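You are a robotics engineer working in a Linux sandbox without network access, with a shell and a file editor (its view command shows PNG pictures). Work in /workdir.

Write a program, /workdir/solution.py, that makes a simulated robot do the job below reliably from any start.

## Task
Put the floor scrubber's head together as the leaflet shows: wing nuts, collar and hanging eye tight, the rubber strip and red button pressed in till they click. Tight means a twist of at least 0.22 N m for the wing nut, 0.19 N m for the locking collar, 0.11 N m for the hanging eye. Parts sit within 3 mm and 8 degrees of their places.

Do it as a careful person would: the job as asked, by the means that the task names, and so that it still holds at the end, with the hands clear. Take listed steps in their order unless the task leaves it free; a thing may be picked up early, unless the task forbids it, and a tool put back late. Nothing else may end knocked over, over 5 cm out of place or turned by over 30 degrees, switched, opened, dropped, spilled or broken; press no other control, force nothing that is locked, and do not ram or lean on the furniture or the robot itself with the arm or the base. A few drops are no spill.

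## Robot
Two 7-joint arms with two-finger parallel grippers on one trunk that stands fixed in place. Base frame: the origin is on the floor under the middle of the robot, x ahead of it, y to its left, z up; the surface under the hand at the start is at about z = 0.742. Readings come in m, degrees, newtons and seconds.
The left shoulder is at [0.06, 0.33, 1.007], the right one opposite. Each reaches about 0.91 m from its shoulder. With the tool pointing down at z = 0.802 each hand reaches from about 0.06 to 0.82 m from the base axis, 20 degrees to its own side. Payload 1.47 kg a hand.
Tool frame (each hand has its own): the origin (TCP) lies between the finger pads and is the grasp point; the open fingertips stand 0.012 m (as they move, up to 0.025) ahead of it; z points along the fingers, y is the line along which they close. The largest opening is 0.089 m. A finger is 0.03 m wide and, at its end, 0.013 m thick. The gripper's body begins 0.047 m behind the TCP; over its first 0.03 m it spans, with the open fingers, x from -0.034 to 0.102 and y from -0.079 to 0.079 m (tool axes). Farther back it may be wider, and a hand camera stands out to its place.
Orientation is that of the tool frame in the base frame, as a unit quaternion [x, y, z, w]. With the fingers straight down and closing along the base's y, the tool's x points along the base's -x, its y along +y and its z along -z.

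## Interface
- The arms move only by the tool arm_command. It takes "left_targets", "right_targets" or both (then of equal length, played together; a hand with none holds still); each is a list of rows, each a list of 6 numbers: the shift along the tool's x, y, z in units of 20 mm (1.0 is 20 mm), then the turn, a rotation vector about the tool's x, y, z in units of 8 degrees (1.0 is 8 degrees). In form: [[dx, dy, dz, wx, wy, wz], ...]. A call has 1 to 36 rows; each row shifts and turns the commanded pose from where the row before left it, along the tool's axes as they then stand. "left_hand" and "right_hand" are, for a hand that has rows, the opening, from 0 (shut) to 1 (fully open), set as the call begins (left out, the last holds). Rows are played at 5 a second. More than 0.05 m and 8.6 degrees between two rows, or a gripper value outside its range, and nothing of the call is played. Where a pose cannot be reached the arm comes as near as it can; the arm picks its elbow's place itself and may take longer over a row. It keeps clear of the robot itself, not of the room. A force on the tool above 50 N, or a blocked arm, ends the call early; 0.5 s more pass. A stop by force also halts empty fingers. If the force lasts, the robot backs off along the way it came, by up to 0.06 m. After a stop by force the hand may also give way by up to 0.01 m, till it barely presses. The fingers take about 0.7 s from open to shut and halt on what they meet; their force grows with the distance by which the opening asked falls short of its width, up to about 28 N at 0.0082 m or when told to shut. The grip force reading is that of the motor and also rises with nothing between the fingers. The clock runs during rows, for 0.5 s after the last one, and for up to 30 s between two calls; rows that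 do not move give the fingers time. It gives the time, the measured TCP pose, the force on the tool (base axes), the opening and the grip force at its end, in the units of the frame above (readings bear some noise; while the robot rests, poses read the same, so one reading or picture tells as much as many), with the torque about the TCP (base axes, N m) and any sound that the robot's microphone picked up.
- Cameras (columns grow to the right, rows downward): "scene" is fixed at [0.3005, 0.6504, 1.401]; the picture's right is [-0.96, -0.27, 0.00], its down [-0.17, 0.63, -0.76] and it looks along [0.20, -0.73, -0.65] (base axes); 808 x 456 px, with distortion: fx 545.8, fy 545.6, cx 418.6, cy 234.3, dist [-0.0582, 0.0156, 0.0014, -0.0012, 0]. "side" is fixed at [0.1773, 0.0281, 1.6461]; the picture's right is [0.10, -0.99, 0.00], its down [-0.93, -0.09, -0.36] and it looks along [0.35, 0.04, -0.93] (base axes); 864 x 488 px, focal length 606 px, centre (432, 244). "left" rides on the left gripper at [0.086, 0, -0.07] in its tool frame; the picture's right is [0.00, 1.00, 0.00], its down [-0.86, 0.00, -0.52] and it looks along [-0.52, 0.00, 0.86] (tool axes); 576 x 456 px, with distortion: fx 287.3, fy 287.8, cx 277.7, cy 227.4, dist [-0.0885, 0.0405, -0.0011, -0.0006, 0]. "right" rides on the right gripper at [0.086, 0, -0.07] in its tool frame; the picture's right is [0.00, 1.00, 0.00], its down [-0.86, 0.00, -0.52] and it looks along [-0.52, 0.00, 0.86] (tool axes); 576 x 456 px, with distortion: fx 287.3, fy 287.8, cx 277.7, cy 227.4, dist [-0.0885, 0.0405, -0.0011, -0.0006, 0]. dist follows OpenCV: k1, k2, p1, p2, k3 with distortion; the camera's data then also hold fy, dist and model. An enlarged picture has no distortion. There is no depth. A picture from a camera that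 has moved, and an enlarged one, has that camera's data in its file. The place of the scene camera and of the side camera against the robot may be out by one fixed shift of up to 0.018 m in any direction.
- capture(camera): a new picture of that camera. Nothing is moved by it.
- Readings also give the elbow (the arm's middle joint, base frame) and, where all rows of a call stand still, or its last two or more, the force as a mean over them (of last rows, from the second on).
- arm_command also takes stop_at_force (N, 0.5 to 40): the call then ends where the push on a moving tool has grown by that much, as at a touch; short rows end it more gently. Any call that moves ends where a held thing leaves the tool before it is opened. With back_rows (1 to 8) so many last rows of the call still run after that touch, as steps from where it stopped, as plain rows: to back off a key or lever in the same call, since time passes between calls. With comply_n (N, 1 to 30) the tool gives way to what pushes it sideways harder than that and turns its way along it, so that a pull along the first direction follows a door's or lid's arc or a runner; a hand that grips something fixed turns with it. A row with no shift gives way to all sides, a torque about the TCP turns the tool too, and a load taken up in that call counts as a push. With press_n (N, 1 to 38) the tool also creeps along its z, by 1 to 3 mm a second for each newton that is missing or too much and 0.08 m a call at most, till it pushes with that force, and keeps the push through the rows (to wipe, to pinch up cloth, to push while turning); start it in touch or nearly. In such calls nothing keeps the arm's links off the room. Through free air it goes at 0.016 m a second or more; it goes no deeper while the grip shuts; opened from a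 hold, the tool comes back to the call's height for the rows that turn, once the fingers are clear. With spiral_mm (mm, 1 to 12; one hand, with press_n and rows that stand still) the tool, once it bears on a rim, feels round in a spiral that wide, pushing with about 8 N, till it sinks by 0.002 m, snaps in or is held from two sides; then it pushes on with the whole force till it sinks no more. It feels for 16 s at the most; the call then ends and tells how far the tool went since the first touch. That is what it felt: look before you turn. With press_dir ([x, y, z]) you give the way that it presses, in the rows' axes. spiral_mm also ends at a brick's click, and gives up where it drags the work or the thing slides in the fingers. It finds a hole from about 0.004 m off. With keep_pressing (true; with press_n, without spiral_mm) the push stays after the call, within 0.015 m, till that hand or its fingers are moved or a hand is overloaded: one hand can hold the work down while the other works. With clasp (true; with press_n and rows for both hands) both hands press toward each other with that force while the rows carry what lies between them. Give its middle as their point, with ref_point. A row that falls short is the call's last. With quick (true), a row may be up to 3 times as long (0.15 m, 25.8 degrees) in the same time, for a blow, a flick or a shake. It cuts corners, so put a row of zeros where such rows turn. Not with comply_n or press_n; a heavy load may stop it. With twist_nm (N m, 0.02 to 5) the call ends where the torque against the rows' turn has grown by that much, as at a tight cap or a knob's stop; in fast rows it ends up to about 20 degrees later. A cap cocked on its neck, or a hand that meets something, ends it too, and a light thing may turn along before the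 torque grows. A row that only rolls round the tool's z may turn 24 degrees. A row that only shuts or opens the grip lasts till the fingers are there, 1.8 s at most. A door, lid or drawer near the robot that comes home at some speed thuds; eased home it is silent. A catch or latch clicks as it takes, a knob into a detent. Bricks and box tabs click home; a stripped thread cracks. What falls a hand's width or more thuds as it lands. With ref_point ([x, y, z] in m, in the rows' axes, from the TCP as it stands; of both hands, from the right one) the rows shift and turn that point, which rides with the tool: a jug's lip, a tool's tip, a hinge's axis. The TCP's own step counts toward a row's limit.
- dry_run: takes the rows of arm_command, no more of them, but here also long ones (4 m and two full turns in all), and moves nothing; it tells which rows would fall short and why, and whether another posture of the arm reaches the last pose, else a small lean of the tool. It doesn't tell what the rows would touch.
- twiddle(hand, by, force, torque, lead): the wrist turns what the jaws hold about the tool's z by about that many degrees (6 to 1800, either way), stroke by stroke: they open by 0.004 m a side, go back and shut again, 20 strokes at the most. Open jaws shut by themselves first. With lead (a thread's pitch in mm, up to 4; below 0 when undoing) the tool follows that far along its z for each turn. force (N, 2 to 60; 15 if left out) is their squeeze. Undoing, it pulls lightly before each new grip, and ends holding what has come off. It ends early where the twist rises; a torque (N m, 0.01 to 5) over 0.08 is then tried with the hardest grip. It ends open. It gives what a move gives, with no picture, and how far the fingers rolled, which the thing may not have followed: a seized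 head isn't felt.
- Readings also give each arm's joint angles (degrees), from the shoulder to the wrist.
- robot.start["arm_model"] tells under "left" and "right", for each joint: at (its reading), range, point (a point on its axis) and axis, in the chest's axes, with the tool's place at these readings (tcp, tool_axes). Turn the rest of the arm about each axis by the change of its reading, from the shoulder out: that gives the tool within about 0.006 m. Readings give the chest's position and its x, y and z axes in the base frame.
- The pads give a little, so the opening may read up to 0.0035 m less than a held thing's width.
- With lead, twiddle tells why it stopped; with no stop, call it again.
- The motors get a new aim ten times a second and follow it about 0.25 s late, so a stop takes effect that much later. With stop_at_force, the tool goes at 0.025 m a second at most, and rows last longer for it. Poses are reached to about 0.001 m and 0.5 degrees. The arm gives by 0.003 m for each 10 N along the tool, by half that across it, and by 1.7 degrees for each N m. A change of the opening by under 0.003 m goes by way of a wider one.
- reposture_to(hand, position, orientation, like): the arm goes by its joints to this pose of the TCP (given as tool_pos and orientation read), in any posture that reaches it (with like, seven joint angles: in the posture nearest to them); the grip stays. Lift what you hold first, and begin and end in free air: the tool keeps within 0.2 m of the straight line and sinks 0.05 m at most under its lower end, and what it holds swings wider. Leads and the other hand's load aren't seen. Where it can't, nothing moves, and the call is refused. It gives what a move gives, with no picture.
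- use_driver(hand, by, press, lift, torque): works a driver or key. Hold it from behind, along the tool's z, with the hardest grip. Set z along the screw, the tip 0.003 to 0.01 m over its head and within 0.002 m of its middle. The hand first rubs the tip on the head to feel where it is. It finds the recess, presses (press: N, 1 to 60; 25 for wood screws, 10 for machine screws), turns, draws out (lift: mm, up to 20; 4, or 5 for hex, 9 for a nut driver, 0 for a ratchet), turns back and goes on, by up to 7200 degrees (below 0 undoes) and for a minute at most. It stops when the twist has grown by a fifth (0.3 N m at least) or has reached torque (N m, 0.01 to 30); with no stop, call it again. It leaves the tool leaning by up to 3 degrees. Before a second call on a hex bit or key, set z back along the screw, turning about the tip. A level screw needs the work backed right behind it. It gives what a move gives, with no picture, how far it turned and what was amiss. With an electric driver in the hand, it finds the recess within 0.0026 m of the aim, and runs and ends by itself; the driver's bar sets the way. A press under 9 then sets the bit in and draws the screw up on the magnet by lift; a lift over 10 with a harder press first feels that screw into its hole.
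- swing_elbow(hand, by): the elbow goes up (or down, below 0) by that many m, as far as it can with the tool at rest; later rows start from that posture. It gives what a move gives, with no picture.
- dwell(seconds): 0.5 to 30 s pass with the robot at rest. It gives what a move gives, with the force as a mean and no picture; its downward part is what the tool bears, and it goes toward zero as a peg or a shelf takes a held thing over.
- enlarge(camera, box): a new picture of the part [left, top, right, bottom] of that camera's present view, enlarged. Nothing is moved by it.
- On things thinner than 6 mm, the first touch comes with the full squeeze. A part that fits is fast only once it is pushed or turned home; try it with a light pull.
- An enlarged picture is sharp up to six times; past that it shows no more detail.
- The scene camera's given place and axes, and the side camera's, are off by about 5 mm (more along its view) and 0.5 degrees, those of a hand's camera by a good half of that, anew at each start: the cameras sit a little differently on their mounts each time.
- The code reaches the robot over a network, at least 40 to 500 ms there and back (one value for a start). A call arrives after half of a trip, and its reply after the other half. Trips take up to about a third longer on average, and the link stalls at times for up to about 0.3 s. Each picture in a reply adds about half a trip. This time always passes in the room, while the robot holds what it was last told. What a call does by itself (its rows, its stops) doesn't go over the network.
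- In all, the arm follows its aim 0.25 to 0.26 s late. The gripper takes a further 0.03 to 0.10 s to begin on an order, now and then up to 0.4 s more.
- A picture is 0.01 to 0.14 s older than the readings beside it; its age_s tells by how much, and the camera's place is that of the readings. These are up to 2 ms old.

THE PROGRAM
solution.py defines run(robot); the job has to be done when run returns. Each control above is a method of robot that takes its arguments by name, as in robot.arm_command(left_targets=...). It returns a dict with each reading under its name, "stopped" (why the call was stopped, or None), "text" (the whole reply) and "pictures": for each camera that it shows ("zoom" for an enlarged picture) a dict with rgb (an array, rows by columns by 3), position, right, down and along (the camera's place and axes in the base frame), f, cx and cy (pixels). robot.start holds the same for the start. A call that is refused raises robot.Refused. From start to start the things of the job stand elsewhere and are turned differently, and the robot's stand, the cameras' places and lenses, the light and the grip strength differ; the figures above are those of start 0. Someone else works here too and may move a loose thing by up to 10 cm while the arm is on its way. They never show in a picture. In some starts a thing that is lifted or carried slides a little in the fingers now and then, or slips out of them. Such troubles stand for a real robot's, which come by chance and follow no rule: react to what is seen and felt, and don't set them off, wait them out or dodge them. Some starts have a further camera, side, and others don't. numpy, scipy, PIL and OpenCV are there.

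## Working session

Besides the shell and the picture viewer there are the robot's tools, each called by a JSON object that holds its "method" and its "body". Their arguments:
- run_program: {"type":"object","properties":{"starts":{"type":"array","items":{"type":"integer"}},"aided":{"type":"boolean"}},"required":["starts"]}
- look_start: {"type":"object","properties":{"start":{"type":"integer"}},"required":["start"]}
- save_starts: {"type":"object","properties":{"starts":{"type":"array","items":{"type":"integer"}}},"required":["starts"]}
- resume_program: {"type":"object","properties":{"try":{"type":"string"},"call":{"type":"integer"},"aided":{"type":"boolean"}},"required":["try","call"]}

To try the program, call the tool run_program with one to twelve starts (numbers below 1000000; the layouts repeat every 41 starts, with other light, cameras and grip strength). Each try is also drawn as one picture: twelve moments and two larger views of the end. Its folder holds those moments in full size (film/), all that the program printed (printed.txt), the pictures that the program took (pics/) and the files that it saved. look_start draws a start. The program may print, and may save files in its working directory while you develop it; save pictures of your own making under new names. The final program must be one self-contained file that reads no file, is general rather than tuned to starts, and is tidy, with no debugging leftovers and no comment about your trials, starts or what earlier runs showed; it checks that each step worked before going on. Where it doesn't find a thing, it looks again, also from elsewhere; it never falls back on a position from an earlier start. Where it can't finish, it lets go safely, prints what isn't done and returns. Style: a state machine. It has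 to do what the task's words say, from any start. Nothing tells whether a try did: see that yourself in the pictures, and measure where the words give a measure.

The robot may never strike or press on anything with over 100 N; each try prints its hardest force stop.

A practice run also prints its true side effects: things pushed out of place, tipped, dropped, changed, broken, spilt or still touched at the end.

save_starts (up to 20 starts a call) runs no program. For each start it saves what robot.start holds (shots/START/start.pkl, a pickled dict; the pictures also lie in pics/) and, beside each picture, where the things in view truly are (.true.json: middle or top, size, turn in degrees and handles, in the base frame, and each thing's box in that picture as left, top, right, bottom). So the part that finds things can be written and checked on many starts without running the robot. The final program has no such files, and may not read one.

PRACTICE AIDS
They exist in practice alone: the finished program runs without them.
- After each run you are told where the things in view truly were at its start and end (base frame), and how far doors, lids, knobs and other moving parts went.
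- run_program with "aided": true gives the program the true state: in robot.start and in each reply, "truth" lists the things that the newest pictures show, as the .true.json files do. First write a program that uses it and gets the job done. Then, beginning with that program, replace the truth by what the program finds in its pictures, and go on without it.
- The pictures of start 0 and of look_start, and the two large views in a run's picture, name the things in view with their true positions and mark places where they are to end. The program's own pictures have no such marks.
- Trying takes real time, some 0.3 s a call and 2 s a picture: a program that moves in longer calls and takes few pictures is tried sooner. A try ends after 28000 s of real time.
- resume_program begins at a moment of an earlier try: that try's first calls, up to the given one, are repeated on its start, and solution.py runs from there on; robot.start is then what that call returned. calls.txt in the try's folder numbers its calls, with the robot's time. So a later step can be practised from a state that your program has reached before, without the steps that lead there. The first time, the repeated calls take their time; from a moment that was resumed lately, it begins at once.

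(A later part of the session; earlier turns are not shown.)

```bash
cd /workdir; python q.py 036 61 62 | cut -c1-200
```

```text
== 036_start61
[788s c56] PICK socket plate
    hand #11 q0.47 d[-0.75 -0.1 6.41] r[0.9 1.12 0.15] err[-0.53 -0.23 -0.61] tt1
[818s c65] CARRY socket plate
    hand #13 q0.37 d[ 2.21 -0.48 -2.25] r[ 1.11 -4.62 -0.75] err[ 1.39 -0.89 2.23] tt1
[851s c71] INSERT socket plate
    hand #15 q0.33 d[ 4.33 0.29 -3.58] r[-0.24 -0.1 -0.82] err[ 0.44 -4.93 6.15] tt2
    hand #16 q0.36 d[-0.07 0.08 -0.07] r[-0.18 -0.61 -0.19] err[ 0.34 -5.42 5.91] tt1
    hand #17 q0.36 d[0.03 0.16 0.01] r[-1. -0.42 -0.45] err[ 0.31 -5.11 6.17] tt1
    hand #19 q0.36 d[-0.01 -0.02 -0. ] r[ 0.41 -0.46 -1.51] err[ 0.21 -5.71 6.23] tt0
    hand #20 q0.36 d[0.22 0.12 0.22] r[-1.66 0.91 11.07] err[ 0.47 -5.51 6.17] tt0
    hand #21 q0.40 d[ 0.02 -0.2 -0.02] r[ 1.38 1.25 -0.66] err[ 1.03 -5.76 5.75] tt0
    hand #23 q0.38 d[ 0.07 -0.12 -0.08] r[-0.34 0.98 0.09] err[ 2.08 -6.31 5.79] tt1
    hand #24 q0.39 d[ 0.07 -0.02 -0.09] r[-0.14 0.96 0.12] err[ 1.76 -6.35 5.87] tt1
    hand #25 q0.37 d[ 0.12 0.01 -0.16] r[-0.11 0.96 0.22] err[ 0.9 -6.43 5.71] tt1
    hand #27 q0.36 d[ 0.01 -0.01 -0.05] r[-0.13 0.86 0.16] err[ 1.02 -6.14 5.87] tt1
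    hand #28 q0.39 d[-1.1 0.27 0.8 ] r[-1.08 -9.34 -0.17] err[ 0.4 -3.35 5.12] tt1
    hand #29 q0.46 d[-5.27 -0.1 4.43] r[0.94 0.79 1.92] err[-0.08 0.44 0.36] tt1
    13 touches
[1165s c185] SCREW wing nut
    twists 11: [0.233, 0.297, 0.297, 0.36]
[1453s c312] SCREW wing nut
    twists 11: [0.21, 0.283, 0.277, 0.343]
[1814s c469] SCREW locking collar
    twists 4: [-0.133, 0.223, 0.233, 0.287]
[1940s c521] LOOK hanging eye
    part #75 q0.69 [593.47 -86.66 743.26] yaw 17.2 tilt 0.0 err[ 0.47 0.34 -1.67] tt0
[1957s c533] CARRY hanging eye
    hand #78 q0.50 d[-0.61 -0.22 -0.55] r[15.86 -2.59 0.71] err[-0.06 1.38 -2.7 ] tt18
[1968s c538] INSERT hanging eye
    hand #80 q0.58 d[-0.26 0.17 -0.43] r[2.69 3.07 0.79] err[ 0.36 1.71 -2.32] tt3
    !! left arm_command ['left hand out of reach, approached as far as the arm can: row 2 (row 2: the arm is stretched; short by 0.006 m and 0.0 degrees)']
    hand #81 q0.58 d[-0.05 0.01 -0.12] r[ 0.59 -0.29 0.18] err[-0.34 1.17 -2.14] tt1
    !! left arm_command ['left hand out of reach, approached as far as the arm can: row 1 (row 1: the arm is stretched; short by 0.005 m and 1.0 degrees)']
    !! left arm_command ['left hand out of reach, approached as far as the arm can: row 1 (row 1: the arm is stretched; short by 0.003 m and 0.0 degrees)']
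    !! left arm_command ['left hand out of reach, approached as far as the arm can: row 1 (row 1: the arm is stretched; short by 0.004 m and 0.0 degrees)']
    left j [ 4.1 73.4 19.2 21.7 -15.1 104.5 -77.7] p [689.3 235.1 835.4] aimgap 0.0 F [ 0.4 -0.3 0.8]
    right j [-19.3 11. -1.8 91.3 0.5 77.9 0. ] p [ 558.9 -520.1 1040.3] aimgap 0.3 F [-1.3 0.4 0.1]
    >>> hanging eye, insert: the left hand fell short
    3 touches
[1999s c557] RECOVER hanging eye
    !! left arm_command ['left hand out of reach, approached as far as the arm can: row 16 (row 16: the arm is stretched; short by 0.021 m and 0.0 degrees)']
    !! left arm_command ['left hand out of reach, approached as far as the arm can: row 1 (row 1: the arm is stretched; short by 0.022 m and 0.0 degrees)']
    left j [ 26.9 73.7 21.9 24.4 -5.7 95.3 -36.9] p [594.8 -71.1 828.3] aimgap 0.0 F [-0.6 -0.5 0. ]
    right j [-19.3 11. -1.8 91.3 0.5 77.9 0. ] p [ 558.9 -520. 1040.3] aimgap 0.2 F [-0.3 -0.9 0.1]
    >>> hanging eye, recover: the left hand fell short
[2004s c560] RECOVER hanging eye
    !! left arm_command ['left hand out of reach, approached as far as the arm can: row 4 (row 4: the arm is stretched; short by 0.025 m and 0.0 degrees)']
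    !! left arm_command ['left hand out of reach, approached as far as the arm can: row 1 (row 1: the arm is stretched; short by 0.023 m and 0.0 degrees)']
    left j [ 27.7 73.1 17.8 24.4 -2.2 95.5 -37.4] p [595. -70.3 831.5] aimgap 0.0 F [-0.7 -0.2 -0.2]
    right j [-19.3 11. -1.8 91.3 0.5 77.9 0. ] p [ 558.8 -520.1 1040.3] aimgap 0.3 F [ 0.2 -0.3 0.2]
    >>> hanging eye, recover: the left hand fell short
[2008s c563] RECOVER hanging eye
    !! left arm_command ['left hand out of reach, approached as far as the arm can: row 4 (row 4: the arm is stretched; short by 0.025 m and 0.0 degrees)']
    !! left arm_command ['left hand out of reach, approached as far as the arm can: row 1 (row 1: the arm is stretched; short by 0.024 m and 0.0 degrees)']
    left j [ 28.3 74.6 16.8 21.4 -1.2 97.1 -37.6] p [594.5 -69.2 831.2] aimgap 0.0 F [-0.3 -0.7 0.1]
    right j [-19.3 11. -1.8 91.3 0.5 77.9 0. ] p [ 558.9 -520.1 1040.3] aimgap 0.3 F [ 0.3 -0.6 0.5]
    >>> hanging eye, recover: the left hand fell short
[2011s c566] RECOVER hanging eye
    !! left arm_command ['left hand out of reach, approached as far as the arm can: row 4 (row 4: the arm is stretched; short by 0.025 m and 0.0 degrees)']
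    !! left arm_command ['left hand out of reach, approached as far as the arm can: row 1 (row 1: the arm is stretched; short by 0.023 m and 0.0 degrees)']
    left j [ 28.1 72.8 16. 24.5 -0.3 95.4 -37.7] p [595.2 -70.9 832.3] aimgap 0.0 F [-0.3 -0.1 -0.8]
    right j [-19.3 11. -1.8 91.3 0.5 77.9 0. ] p [ 558.9 -520.1 1040.3] aimgap 0.3 F [0. 0.5 0.6]
    >>> hanging eye, recover: the left hand fell short
[2014s c569] RECOVER hanging eye
    !! left arm_command ['left hand out of reach, approached as far as the arm can: row 4 (row 4: the arm is stretched; short by 0.024 m and 0.0 degrees)']
    !! left arm_command ['left hand out of reach, approached as far as the arm can: row 1 (row 1: the arm is stretched; short by 0.024 m and 0.0 degrees)']
    left j [ 28.4 74. 15.6 22.2 0. 96.8 -37.7] p [594.1 -69.3 832.5] aimgap 0.0 F [ 0.4 -0.3 -0.1]
    right j [-19.3 11. -1.8 91.3 0.5 77.9 0. ] p [ 558.9 -520. 1040.3] aimgap 0.2 F [0.2 0.2 0.1]
    >>> hanging eye, recover: the left hand fell short
[2018s c572] RECOVER hanging eye
    !! left arm_command ['left hand out of reach, approached as far as the arm can: row 4 (row 4: the arm is stretched; short by 0.025 m and 0.0 degrees)']
    !! left arm_command ['left hand out of reach, approached as far as the arm can: row 1 (row 1: the arm is stretched; short by 0.024 m and 0.0 degrees)']
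    left j [ 28.8 75.3 16. 19.8 -0.6 97.5 -38.1] p [594.7 -70.9 832.1] aimgap 0.0 F [-0.4 -0.5 -0.3]
    right j [-19.3 11. -1.8 91.3 0.5 77.9 0. ] p [ 558.9 -520.1 1040.3] aimgap 0.3 F [-0.2 0.7 0.1]
    >>> hanging eye, recover: the left hand fell short
[2021s c575] RECOVER hanging eye
    !! left arm_command ['left hand out of reach, approached as far as the arm can: row 3 (row 3: the arm is stretched; short by 0.004 m and 0.0 degrees)']
    !! left arm_command ['left hand out of reach, approached as far as the arm can: row 1 (row 1: the arm is stretched; short by 0.027 m and 0.0 degrees)']
    left j [ 27.5 71.9 16.9 26.2 -1. 95. -37.4] p [593.5 -70. 833.5] aimgap 0.0 F [-0.7 0.6 0.1]
    right j [-19.3 11. -1.8 91.3 0.5 77.9 0. ] p [ 558.9 -520.1 1040.3] aimgap 0.3 F [0. 0.1 0. ]
    >>> hanging eye, recover: the left hand fell short
[2024s c578] RECOVER hanging eye
    !! left arm_command ['left hand out of reach, approached as far as the arm can: row 4 (row 4: the arm is stretched; short by 0.025 m and 0.0 degrees)']
    !! left arm_command ['left hand out of reach, approached as far as the arm can: row 1 (row 1: the arm is stretched; short by 0.024 m and 0.0 degrees)']
    left j [ 28.7 73.5 14.9 23. 0.3 96.4 -37.9] p [593.5 -70.8 832.4] aimgap 0.0 F [-0.9 0.6 0. ]
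    right j [-19.3 11. -1.8 91.3 0.5 77.9 0. ] p [ 558.9 -520.1 1040.3] aimgap 0.3 F [-0.1 0.2 -0.2]
    >>> hanging eye, recover: the left hand fell short
[2027s c581] RECOVER hanging eye
    !! left arm_command ['left hand out of reach, approached as far as the arm can: row 4 (row 4: the arm is stretched; short by 0.026 m and 0.0 degrees)']
    !! left arm_command ['left hand out of reach, approached as far as the arm can: row 1 (row 1: the arm is stretched; short by 0.023 m and 0.0 degrees)']
    left j [ 28.2 73. 15.3 24.3 0.4 95.5 -38.1] p [594.5 -70.5 831.1] aimgap 0.0 F [-0.3 -0.1 1.1]
    right j [-19.3 11. -1.8 91.3 0.5 77.9 0. ] p [ 558.9 -520.1 1040.3] aimgap 0.3 F [-0.8 -0.8 -0.8]
    >>> hanging eye, recover: the left hand fell short
[1112s real 2030 sim 1052 c584] FINISH hanging eye
    !! left arm_command ['heard: thud, thud']
    >>> Not done: hanging eye, red button, rubber strip
== 036_start62
[225s c49] SORT socket plate
    STRIP #9 q0.31 moved [ 0.58 -1.66] -0.80
[753s c65] CARRY socket plate
    hand #13 q0.46 d[ 2.23 -0.44 -2.38] r[ 0.04 -3.66 0.53] err[ 0.77 -1.51 2.03] tt1
[901s c115] SCREW wing nut
    twists 10: [0.237, 0.29, 0.303, 0.343]
[1249s c243] SCREW wing nut
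    twists 8: [0.173, 0.27, 0.287, 0.337]
[1499s c331] LOOK collet
    part #41 q0.00 [627.39 70.61 743.36] yaw -4.0 tilt 17.5 err[17.57 54.31 -1.76] tt0
    left j [ 5.2 38.6 24.2 90.1 -18.7 55.2 -19.1] p [618.9 79.4 824.7] aimgap 0.0 F [-0.2 1. 0.3]
    right j [-25. 11.4 4.8 91.3 -0.9 77.3 0.7] p [ 562.3 -519.6 1038.5] aimgap 0.3 F [ 0. 0.5 -0.7]
    >>> collet, look: it is not where it was seen
[1512s c336] RECOVER collet
[1585s c363] SORT collet
    STRIP #42 q0.32 moved [ 0.26 -1.95] 0.63
[1837s c425] SCREW locking collar
    twists 8: [0.25, 0.0, 0.257, 0.277]
[2027s c497] PICK hanging eye
    left cost 22.6 w25.5 point in tool [-12.5 0. 22.37] lean -42 picklean 57 spin 39 (180, 0) side 0
[2071s c524] SCREW hanging eye
    twists 4: [-0.053, 0.153, 0.153, 0.193]
[2249s c588] PICK red button
    hand #75 q0.56 d[ 0.15 0.3 -0.05] r[ 3.23 -0.81 0.45] err[ 0.16 -0.47 -0.58] tt0
[2280s c612] PRESS red button
    snap
[2296s c624] LOOK rubber strip
    part #84 q0.31 [760.13 190.53 744. ] yaw 90.4 tilt 0.0 err[0.13 0.53 0. ] tt0
[2321s c633] PICK rubber strip
    left cost 13.3 w6.0 point in tool [ 0. 0. 20.17] lean 0 picklean 4 spin 99 (180, 4) side 1
    hand #85 q0.30 d[-0.69 -0.32 0.01] r[ 0.02 0. -0.28] err[0.22 0.21 0.59] tt0
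[2336s c645] CARRY rubber strip
    hand #87 q0.30 d[-0.03 0.32 0. ] r[-0.07 0. -0.28] err[-0.52 0.83 -0.57] tt4
[2371s c660] CHECK rubber strip
    BLOCK #88 q0.30 moved [-3.97 0.7 ] 0.12
    left j [ 1.4 31.1 18.8 91.8 -13.4 44.3 -53.2] p [691.3 138.5 902. ] aimgap 0.1 F [0.1 0.8 0.2]
    right j [-19.3 10.3 -1.7 92.4 0.3 77.4 0.1] p [ 556.2 -519. 1039.6] aimgap 0.3 F [0.5 0.1 0.7]
    >>> rubber strip, check: the block is not where it was
[2380s c664] RECOVER rubber strip
[2434s c692] CHECK rubber strip
    BLOCK #90 q0.21 moved [-1.55 0.08] -0.18
    seated #91 q0.02 [ 0.51 -0.03 -0.07] yaw -179.9 tilt 1.0 err[-42.18 -2.73 4.93] tt3
    left j [ 16.8 22.4 1.3 102.4 -0.8 40.4 106.8] p [651.6 137.7 906.9] aimgap 0.1 F [ 0.2 -0.1 0.2]
    right j [-19.4 11.1 -1.6 91.3 0.3 77.7 -0.5] p [ 559.9 -520.2 1040. ] aimgap 0.4 F [-0.4 0. 0.9]
    >>> rubber strip, check: it does not sit in its seat
[2461s c702] RECOVER rubber strip
[2464s c704] LOOK rubber strip
    part #92 q0.05 [672.35 136.95 781.45] yaw -89.6 tilt 0.0 err[-45.65 6.95 -9.55] tt3
    left j [ -3.3 40.3 29.8 74. -20.1 71. -50.1] p [674. 148.2 910.5] aimgap 0.6 F [-0.7 1. 0.2]
    right j [-19.4 11.1 -1.6 91.3 0.3 77.7 -0.5] p [ 559.8 -520.3 1040. ] aimgap 0.4 F [-0.2 -0.8 -0.8]
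    >>> rubber strip, look: it is not where it was seen
[2480s c712] RECOVER rubber strip
[2540s c744] SORT rubber strip
    STRIP #93 q0.07 moved [11.24 -5.05] 1.96
    rubber strip [648.32 333.21 741.43] yaw 0.3 tilt 4.6 err[-69.73 204.49 -49.62] tt3
[2579s c744] LOOK rubber strip
    part #94 q0.16 [656.04 332.45 727.37] yaw 0.4 tilt 18.8 err[-62.04 207.61 -64.48] tt3
[2662s c759] LOOK rubber strip
    part #95 q0.07 [634.42 342.36 744. ] yaw 0.4 tilt 0.0 err[-83.58 212.36 -47. ] tt3
    left j [-12.4 29.2 13.8 105.7 -9.6 46.3 -54.3] p [620.4 330.6 808.7] aimgap 0.1 F [ 0.8 -0.8 0.2]
    right j [-18.7 11.3 -2.4 91. 0.6 77.9 -0.3] p [ 560.1 -520.3 1039.8] aimgap 0.3 F [0.1 0.3 0. ]
    >>> rubber strip, look: it is not where it was seen
[2685s c767] RECOVER rubber strip
[2748s c796] SORT rubber strip
    STRIP #96 q0.06 moved [-12.41 -2.15] 0.28
    rubber strip [ 737.15 -234.81 747.22] yaw -179.6 tilt 90.0 err[ 19.04 -348.81 -59.78] tt3
[2790s c796] LOOK rubber strip
    part #97 q0.06 [ 737.13 -236.93 748.26] yaw -178.4 tilt 91.3 err[ 18.71 -350.94 -59.09] tt3
    left j [-30.5 11. 10.8 91.5 -2. 77.4 1.2] p [ 560.3 520.4 1041. ] aimgap 0.5 F [-0.3 0.2 0.2]
    right j [-12.7 25.4 19.4 116.4 -28.1 11. -55.3] p [ 682.1 -242.5 858.9] aimgap 0.4 F [-0.6 0.8 0.6]
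    >>> rubber strip, look: it is not where it was seen
[2816s c804] RECOVER rubber strip
[2879s c836] SORT rubber strip
    STRIP #98 q0.06 moved [-14.53 0.97] -3.01
    rubber strip [717.43 131.04 797.43] yaw 90.4 tilt 0.7 err[-0.78 1.06 6.42] tt3
[2968s c851] MAKE_ROOM rubber strip
[2988s c864] LOOK rubber strip
    part #102 q0.05 [708.67 143.52 776.68] yaw 88.2 tilt 16.8 err[ 7.69 18.71 -15.01] tt3
    left j [22.6 49. -8.6 55.3 6.5 76.2 12.8] p [707.9 118.7 905.4] aimgap 0.1 F [-0.3 -1.1 -0.5]
    right j [-20. 10.8 -0.8 91.7 0.1 77.3 0.1] p [ 559.7 -520.1 1039.9] aimgap 0.9 F [0.4 0.1 0.4]
    >>> rubber strip, look: it is not where it was seen
[3008s c874] RECOVER rubber strip
[3072s c905] SORT rubber strip
    STRIP #103 q0.05 moved [ 12.37 -11.81] 0.16
    rubber strip [697.77 130.7 795.02] yaw 90.9 tilt 2.0 err[-1.07 1.15 4.01] tt3
[3107s c905] LOOK rubber strip
    part #104 q0.28 [699.29 129.11 790.76] yaw 91.1 tilt 3.2 err[-0.51 -0.31 -0.26] tt3
[3153s c921] PICK rubber strip
    left cost 16.4 w6.0 point in tool [ 0. 0. 20.17] lean 0 picklean 3 spin 112 (0, 0) side 1
    hand #105 q0.15 d[0.25 0.42 0. ] r[ 0.08 0. -0.31] err[ 0.61 0.26 -0.15] tt3
[3165s c932] CARRY rubber strip
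    hand #107 q0.15 d[0.2 0.01 0. ] r[ 0.01 0. -0.09] err[ 0.64 -0.4 -0.05] tt2
[3195s c947] CHECK rubber strip
    BLOCK #108 q0.50 moved [ 3.43 -0.27] 0.07
    seated #110 q0.25 [-1.44 -0.22 -4.21] yaw 179.5 tilt 1.2 err[-0.35 -0.37 0.78] tt3
[3247s c973] CHECK rubber strip
    seated #113 q0.32 [-1.28 0.23 -4.85] yaw 180.0 tilt 3.2 err[-0.32 -0.22 0.12] tt3
    left j [27.5 27.1 -8.9 95.1 5.4 43.1 72.6] p [669.7 109.3 910.4] aimgap 0.7 F [-0.4 0.1 -0.5]
    right j [-19.4 11.2 -1.4 91. 0. 77.9 0. ] p [ 560.3 -519.9 1040.1] aimgap 0.5 F [-0.3 -0.3 -0.9]
    >>> rubber strip, check: it is not fully home
[3264s c981] RECOVER rubber strip
[3267s c983] CHECK rubber strip
    seated #116 q0.34 [-1.04 -0.04 -7.13] yaw 179.8 tilt 1.8 err[-0.58 0.42 -2.13] tt3
[3278s c991] PRESS rubber strip
    snap
[2186s real 3317 sim 1786 c1012] FINISH rubber strip
    >>> The scrubber head is put together.
```

View /workdir/runs/036_start61/film.png

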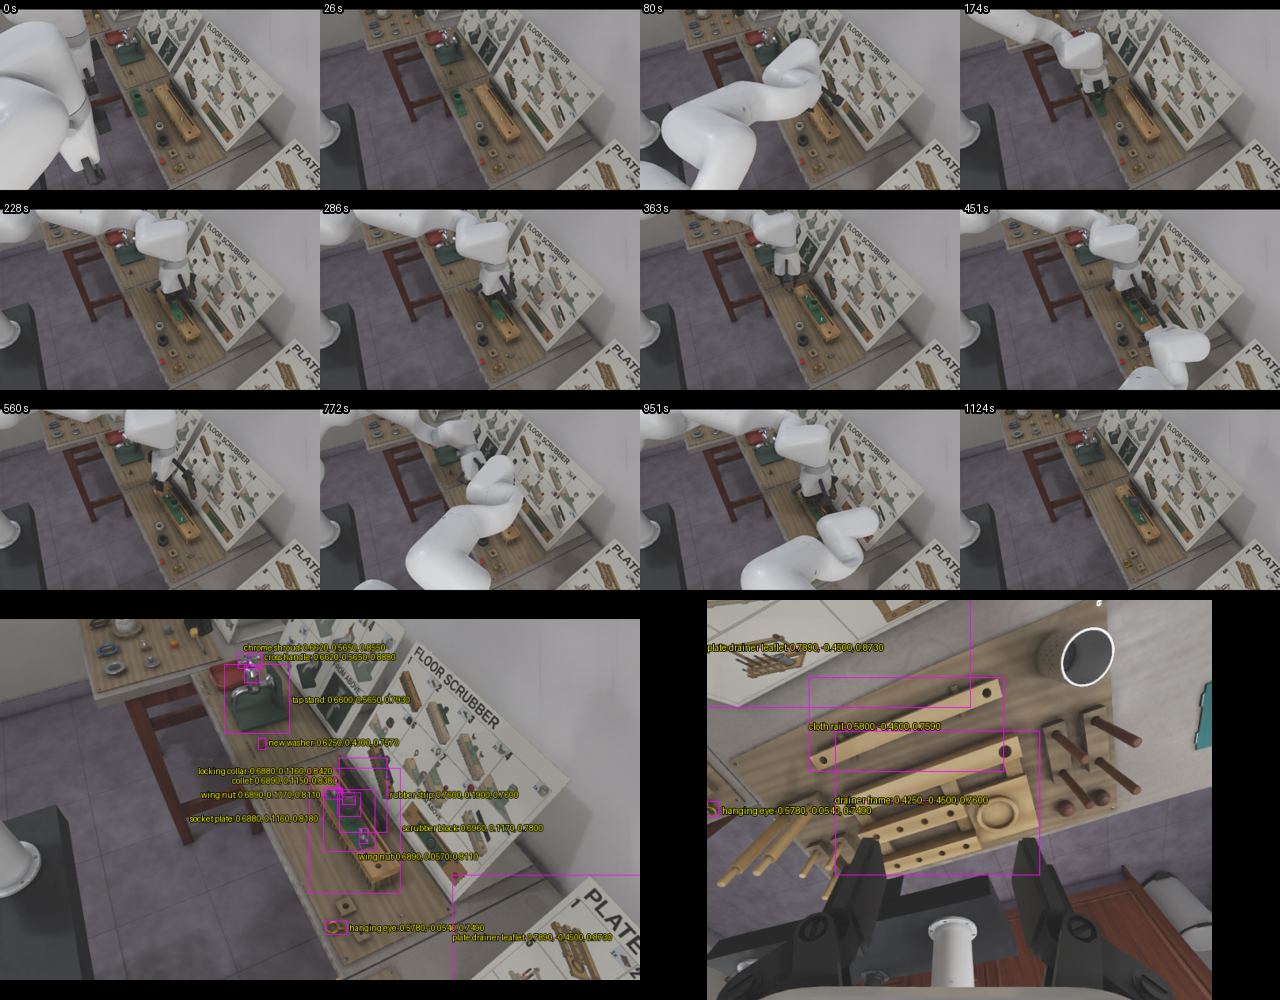

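```bash
cd /workdir; grep -n "LOOK hanging eye" runs/036_start61/dev.txt; awk '/LOOK hanging eye/{f=1} f' runs/036_start61/dev.txt | head -60 | cut -c1-220; tail -8 runs/036_start61/dev.txt | cut -c1-220
```

```text
212:[1013s real 1940 sim 976 c521] LOOK hanging eye
[1013s real 1940 sim 976 c521] LOOK hanging eye
      part #75 q0.69 [593.47 -86.66 743.26] yaw 17.2 tilt 0.0 err[ 0.47  0.34 -1.67] tt0
[1023s real 1949 sim 981 c525] PLAN hanging eye
[1023s real 1950 sim 981 c526] PICK hanging eye
      left cost 1.2 w25.5 point in tool [ 0.    0.   18.37] lean 0 picklean 0 spin -35 (0, 0) side 0
      feel 3 free off [-0.2   0.25 -0.54] F [-0.7 -0.6 -0.2] 
      feel 2.5 free off [-0.9   0.75  0.46] F [-0.6 -0.7  0.6] 
      grip w 25.4 ff 28.0
      hand #76 q0.66 d[-0.19 -0.13 -0.2 ] r[ 0.03 -0.17 -0.57] err[-0.22  0.21 -0.97] tt0
[1037s real 1957 sim 988 c533] CARRY hanging eye
      BLOCK #77 q0.66 moved [ 0.31 -0.12] -0.25
      hand #78 q0.50 d[-0.61 -0.22 -0.55] r[15.86 -2.59  0.71] err[-0.06  1.38 -2.7 ] tt18
[1042s real 1968 sim 995 c538] INSERT hanging eye
      feel 2 TOUCH off [0.32 0.37 3.54] F [-0.4  0.4  1.6] held [ 0.36  0.46 -2.17] yaw 0.2 tilt 0.2
      feel 5 TOUCH off [0.42 0.27 3.44] F [-0.3 -0.2  1.2] held [ 0.46  0.35 -2.27] yaw -0.3 tilt 0.1
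      BLOCK #79 q0.70 moved [-0.28  0.69] 0.08
      hand #80 q0.58 d[-0.26  0.17 -0.43] r[2.69 3.07 0.79] err[ 0.36  1.71 -2.32] tt3
      feel 2 TOUCH off [-2.55 -0.07  4.02] F [-0.4  0.3 -0.3] held [-2.11 -0.26 -1.74] yaw 0.0 tilt 0.7
      feel 5 TOUCH off [-3.75  0.23  3.72] F [ 0.5 -0.6  1.1] held [-3.42  0.04 -2.02] yaw -0.1 tilt 0.5
      !! left arm_command  ['left hand out of reach, approached as far as the arm can: row 2 (row 2: the arm is stretched; short by 0.006 m and 0.0 degrees)']
      hand #81 q0.58 d[-0.05  0.01 -0.12] r[ 0.59 -0.29  0.18] err[-0.34  1.17 -2.14] tt1
      !! left arm_command  ['left hand out of reach, approached as far as the arm can: row 1 (row 1: the arm is stretched; short by 0.005 m and 1.0 degrees)']
      feel 2 TOUCH off [-4.43  0.19  4.29] F [0.2 1.3 1.1] held [-3.96  0.41 -1.47] yaw -0.2 tilt 0.7
      feel 5 TOUCH off [-4.63 -0.31  4.19] F [0.6 1.  1.6] held [-4.15 -0.21 -1.57] yaw -0.3 tilt 0.8
      !! left arm_command  ['left hand out of reach, approached as far as the arm can: row 1 (row 1: the arm is stretched; short by 0.003 m and 0.0 degrees)']
      !! left arm_command  ['left hand out of reach, approached as far as the arm can: row 1 (row 1: the arm is stretched; short by 0.004 m and 0.0 degrees)']
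      left j [  4.1  73.4  19.2  21.7 -15.1 104.5 -77.7] p [689.3 235.1 835.4] aimgap 0.0 F [ 0.4 -0.3  0.8]
      right j [-19.3  11.   -1.8  91.3   0.5  77.9   0. ] p [ 558.9 -520.1 1040.3] aimgap 0.3 F [-1.3  0.4  0.1]
hanging eye, insert: the left hand fell short
[1070s real 1999 sim 1021 c557] RECOVER hanging eye
      !! left arm_command  ['left hand out of reach, approached as far as the arm can: row 16 (row 16: the arm is stretched; short by 0.021 m and 0.0 degrees)']
      !! left arm_command  ['left hand out of reach, approached as far as the arm can: row 1 (row 1: the arm is stretched; short by 0.022 m and 0.0 degrees)']
      left j [ 26.9  73.7  21.9  24.4  -5.7  95.3 -36.9] p [594.8 -71.1 828.3] aimgap 0.0 F [-0.6 -0.5  0. ]
      right j [-19.3  11.   -1.8  91.3   0.5  77.9   0. ] p [ 558.9 -520.  1040.3] aimgap 0.2 F [-0.3 -0.9  0.1]
hanging eye, recover: the left hand fell short
[1077s real 2004 sim 1026 c560] RECOVER hanging eye
      !! left arm_command  ['left hand out of reach, approached as far as the arm can: row 4 (row 4: the arm is stretched; short by 0.025 m and 0.0 degrees)']
      !! left arm_command  ['left hand out of reach, approached as far as the arm can: row 1 (row 1: the arm is stretched; short by 0.023 m and 0.0 degrees)']
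      left j [ 27.7  73.1  17.8  24.4  -2.2  95.5 -37.4] p [595.  -70.3 831.5] aimgap 0.0 F [-0.7 -0.2 -0.2]
      right j [-19.3  11.   -1.8  91.3   0.5  77.9   0. ] p [ 558.8 -520.1 1040.3] aimgap 0.3 F [ 0.2 -0.3  0.2]
hanging eye, recover: the left hand fell short
[1083s real 2008 sim 1030 c563] RECOVER hanging eye
      !! left arm_command  ['left hand out of reach, approached as far as the arm can: row 4 (row 4: the arm is stretched; short by 0.025 m and 0.0 degrees)']
      !! left arm_command  ['left hand out of reach, approached as far as the arm can: row 1 (row 1: the arm is stretched; short by 0.024 m and 0.0 degrees)']
      left j [ 28.3  74.6  16.8  21.4  -1.2  97.1 -37.6] p [594.5 -69.2 831.2] aimgap 0.0 F [-0.3 -0.7  0.1]
      right j [-19.3  11.   -1.8  91.3   0.5  77.9   0. ] p [ 558.9 -520.1 1040.3] aimgap 0.3 F [ 0.3 -0.6  0.5]
hanging eye, recover: the left hand fell short
[1087s real 2011 sim 1033 c566] RECOVER hanging eye
      !! left arm_command  ['left hand out of reach, approached as far as the arm can: row 4 (row 4: the arm is stretched; short by 0.025 m and 0.0 degrees)']
      !! left arm_command  ['left hand out of reach, approached as far as the arm can: row 1 (row 1: the arm is stretched; short by 0.023 m and 0.0 degrees)']
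      left j [ 28.1  72.8  16.   24.5  -0.3  95.4 -37.7] p [595.2 -70.9 832.3] aimgap 0.0 F [-0.3 -0.1 -0.8]
      right j [-19.3  11.   -1.8  91.3   0.5  77.9   0. ] p [ 558.9 -520.1 1040.3] aimgap 0.3 F [0.  0.5 0.6]
hanging eye, recover: the left hand fell short
[1091s real 2014 sim 1036 c569] RECOVER hanging eye
      !! left arm_command  ['left hand out of reach, approached as far as the arm can: row 4 (row 4: the arm is stretched; short by 0.024 m and 0.0 degrees)']
      !! left arm_command  ['left hand out of reach, approached as far as the arm can: row 1 (row 1: the arm is stretched; short by 0.024 m and 0.0 degrees)']
      left j [ 28.4  74.   15.6  22.2   0.   96.8 -37.7] p [594.1 -69.3 832.5] aimgap 0.0 F [ 0.4 -0.3 -0.1]
      right j [-19.3  11.   -1.8  91.3   0.5  77.9   0. ] p [ 558.9 -520.  1040.3] aimgap 0.2 F [0.2 0.2 0.1]
hanging eye, recover: the left hand fell short
[1095s real 2018 sim 1040 c572] RECOVER hanging eye
      !! left arm_command  ['left hand out of reach, approached as far as the arm can: row 1 (row 1: the arm is stretched; short by 0.023 m and 0.0 degrees)']
      left j [ 28.2  73.   15.3  24.3   0.4  95.5 -38.1] p [594.5 -70.5 831.1] aimgap 0.0 F [-0.3 -0.1  1.1]
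      right j [-19.3  11.   -1.8  91.3   0.5  77.9   0. ] p [ 558.9 -520.1 1040.3] aimgap 0.3 F [-0.8 -0.8 -0.8]
hanging eye, recover: the left hand fell short
[1112s real 2030 sim 1052 c584] FINISH hanging eye
      !! left arm_command  ['heard: thud, thud']
Not done: hanging eye, red button, rubber strip
      peak MB 290 cpu 335
```

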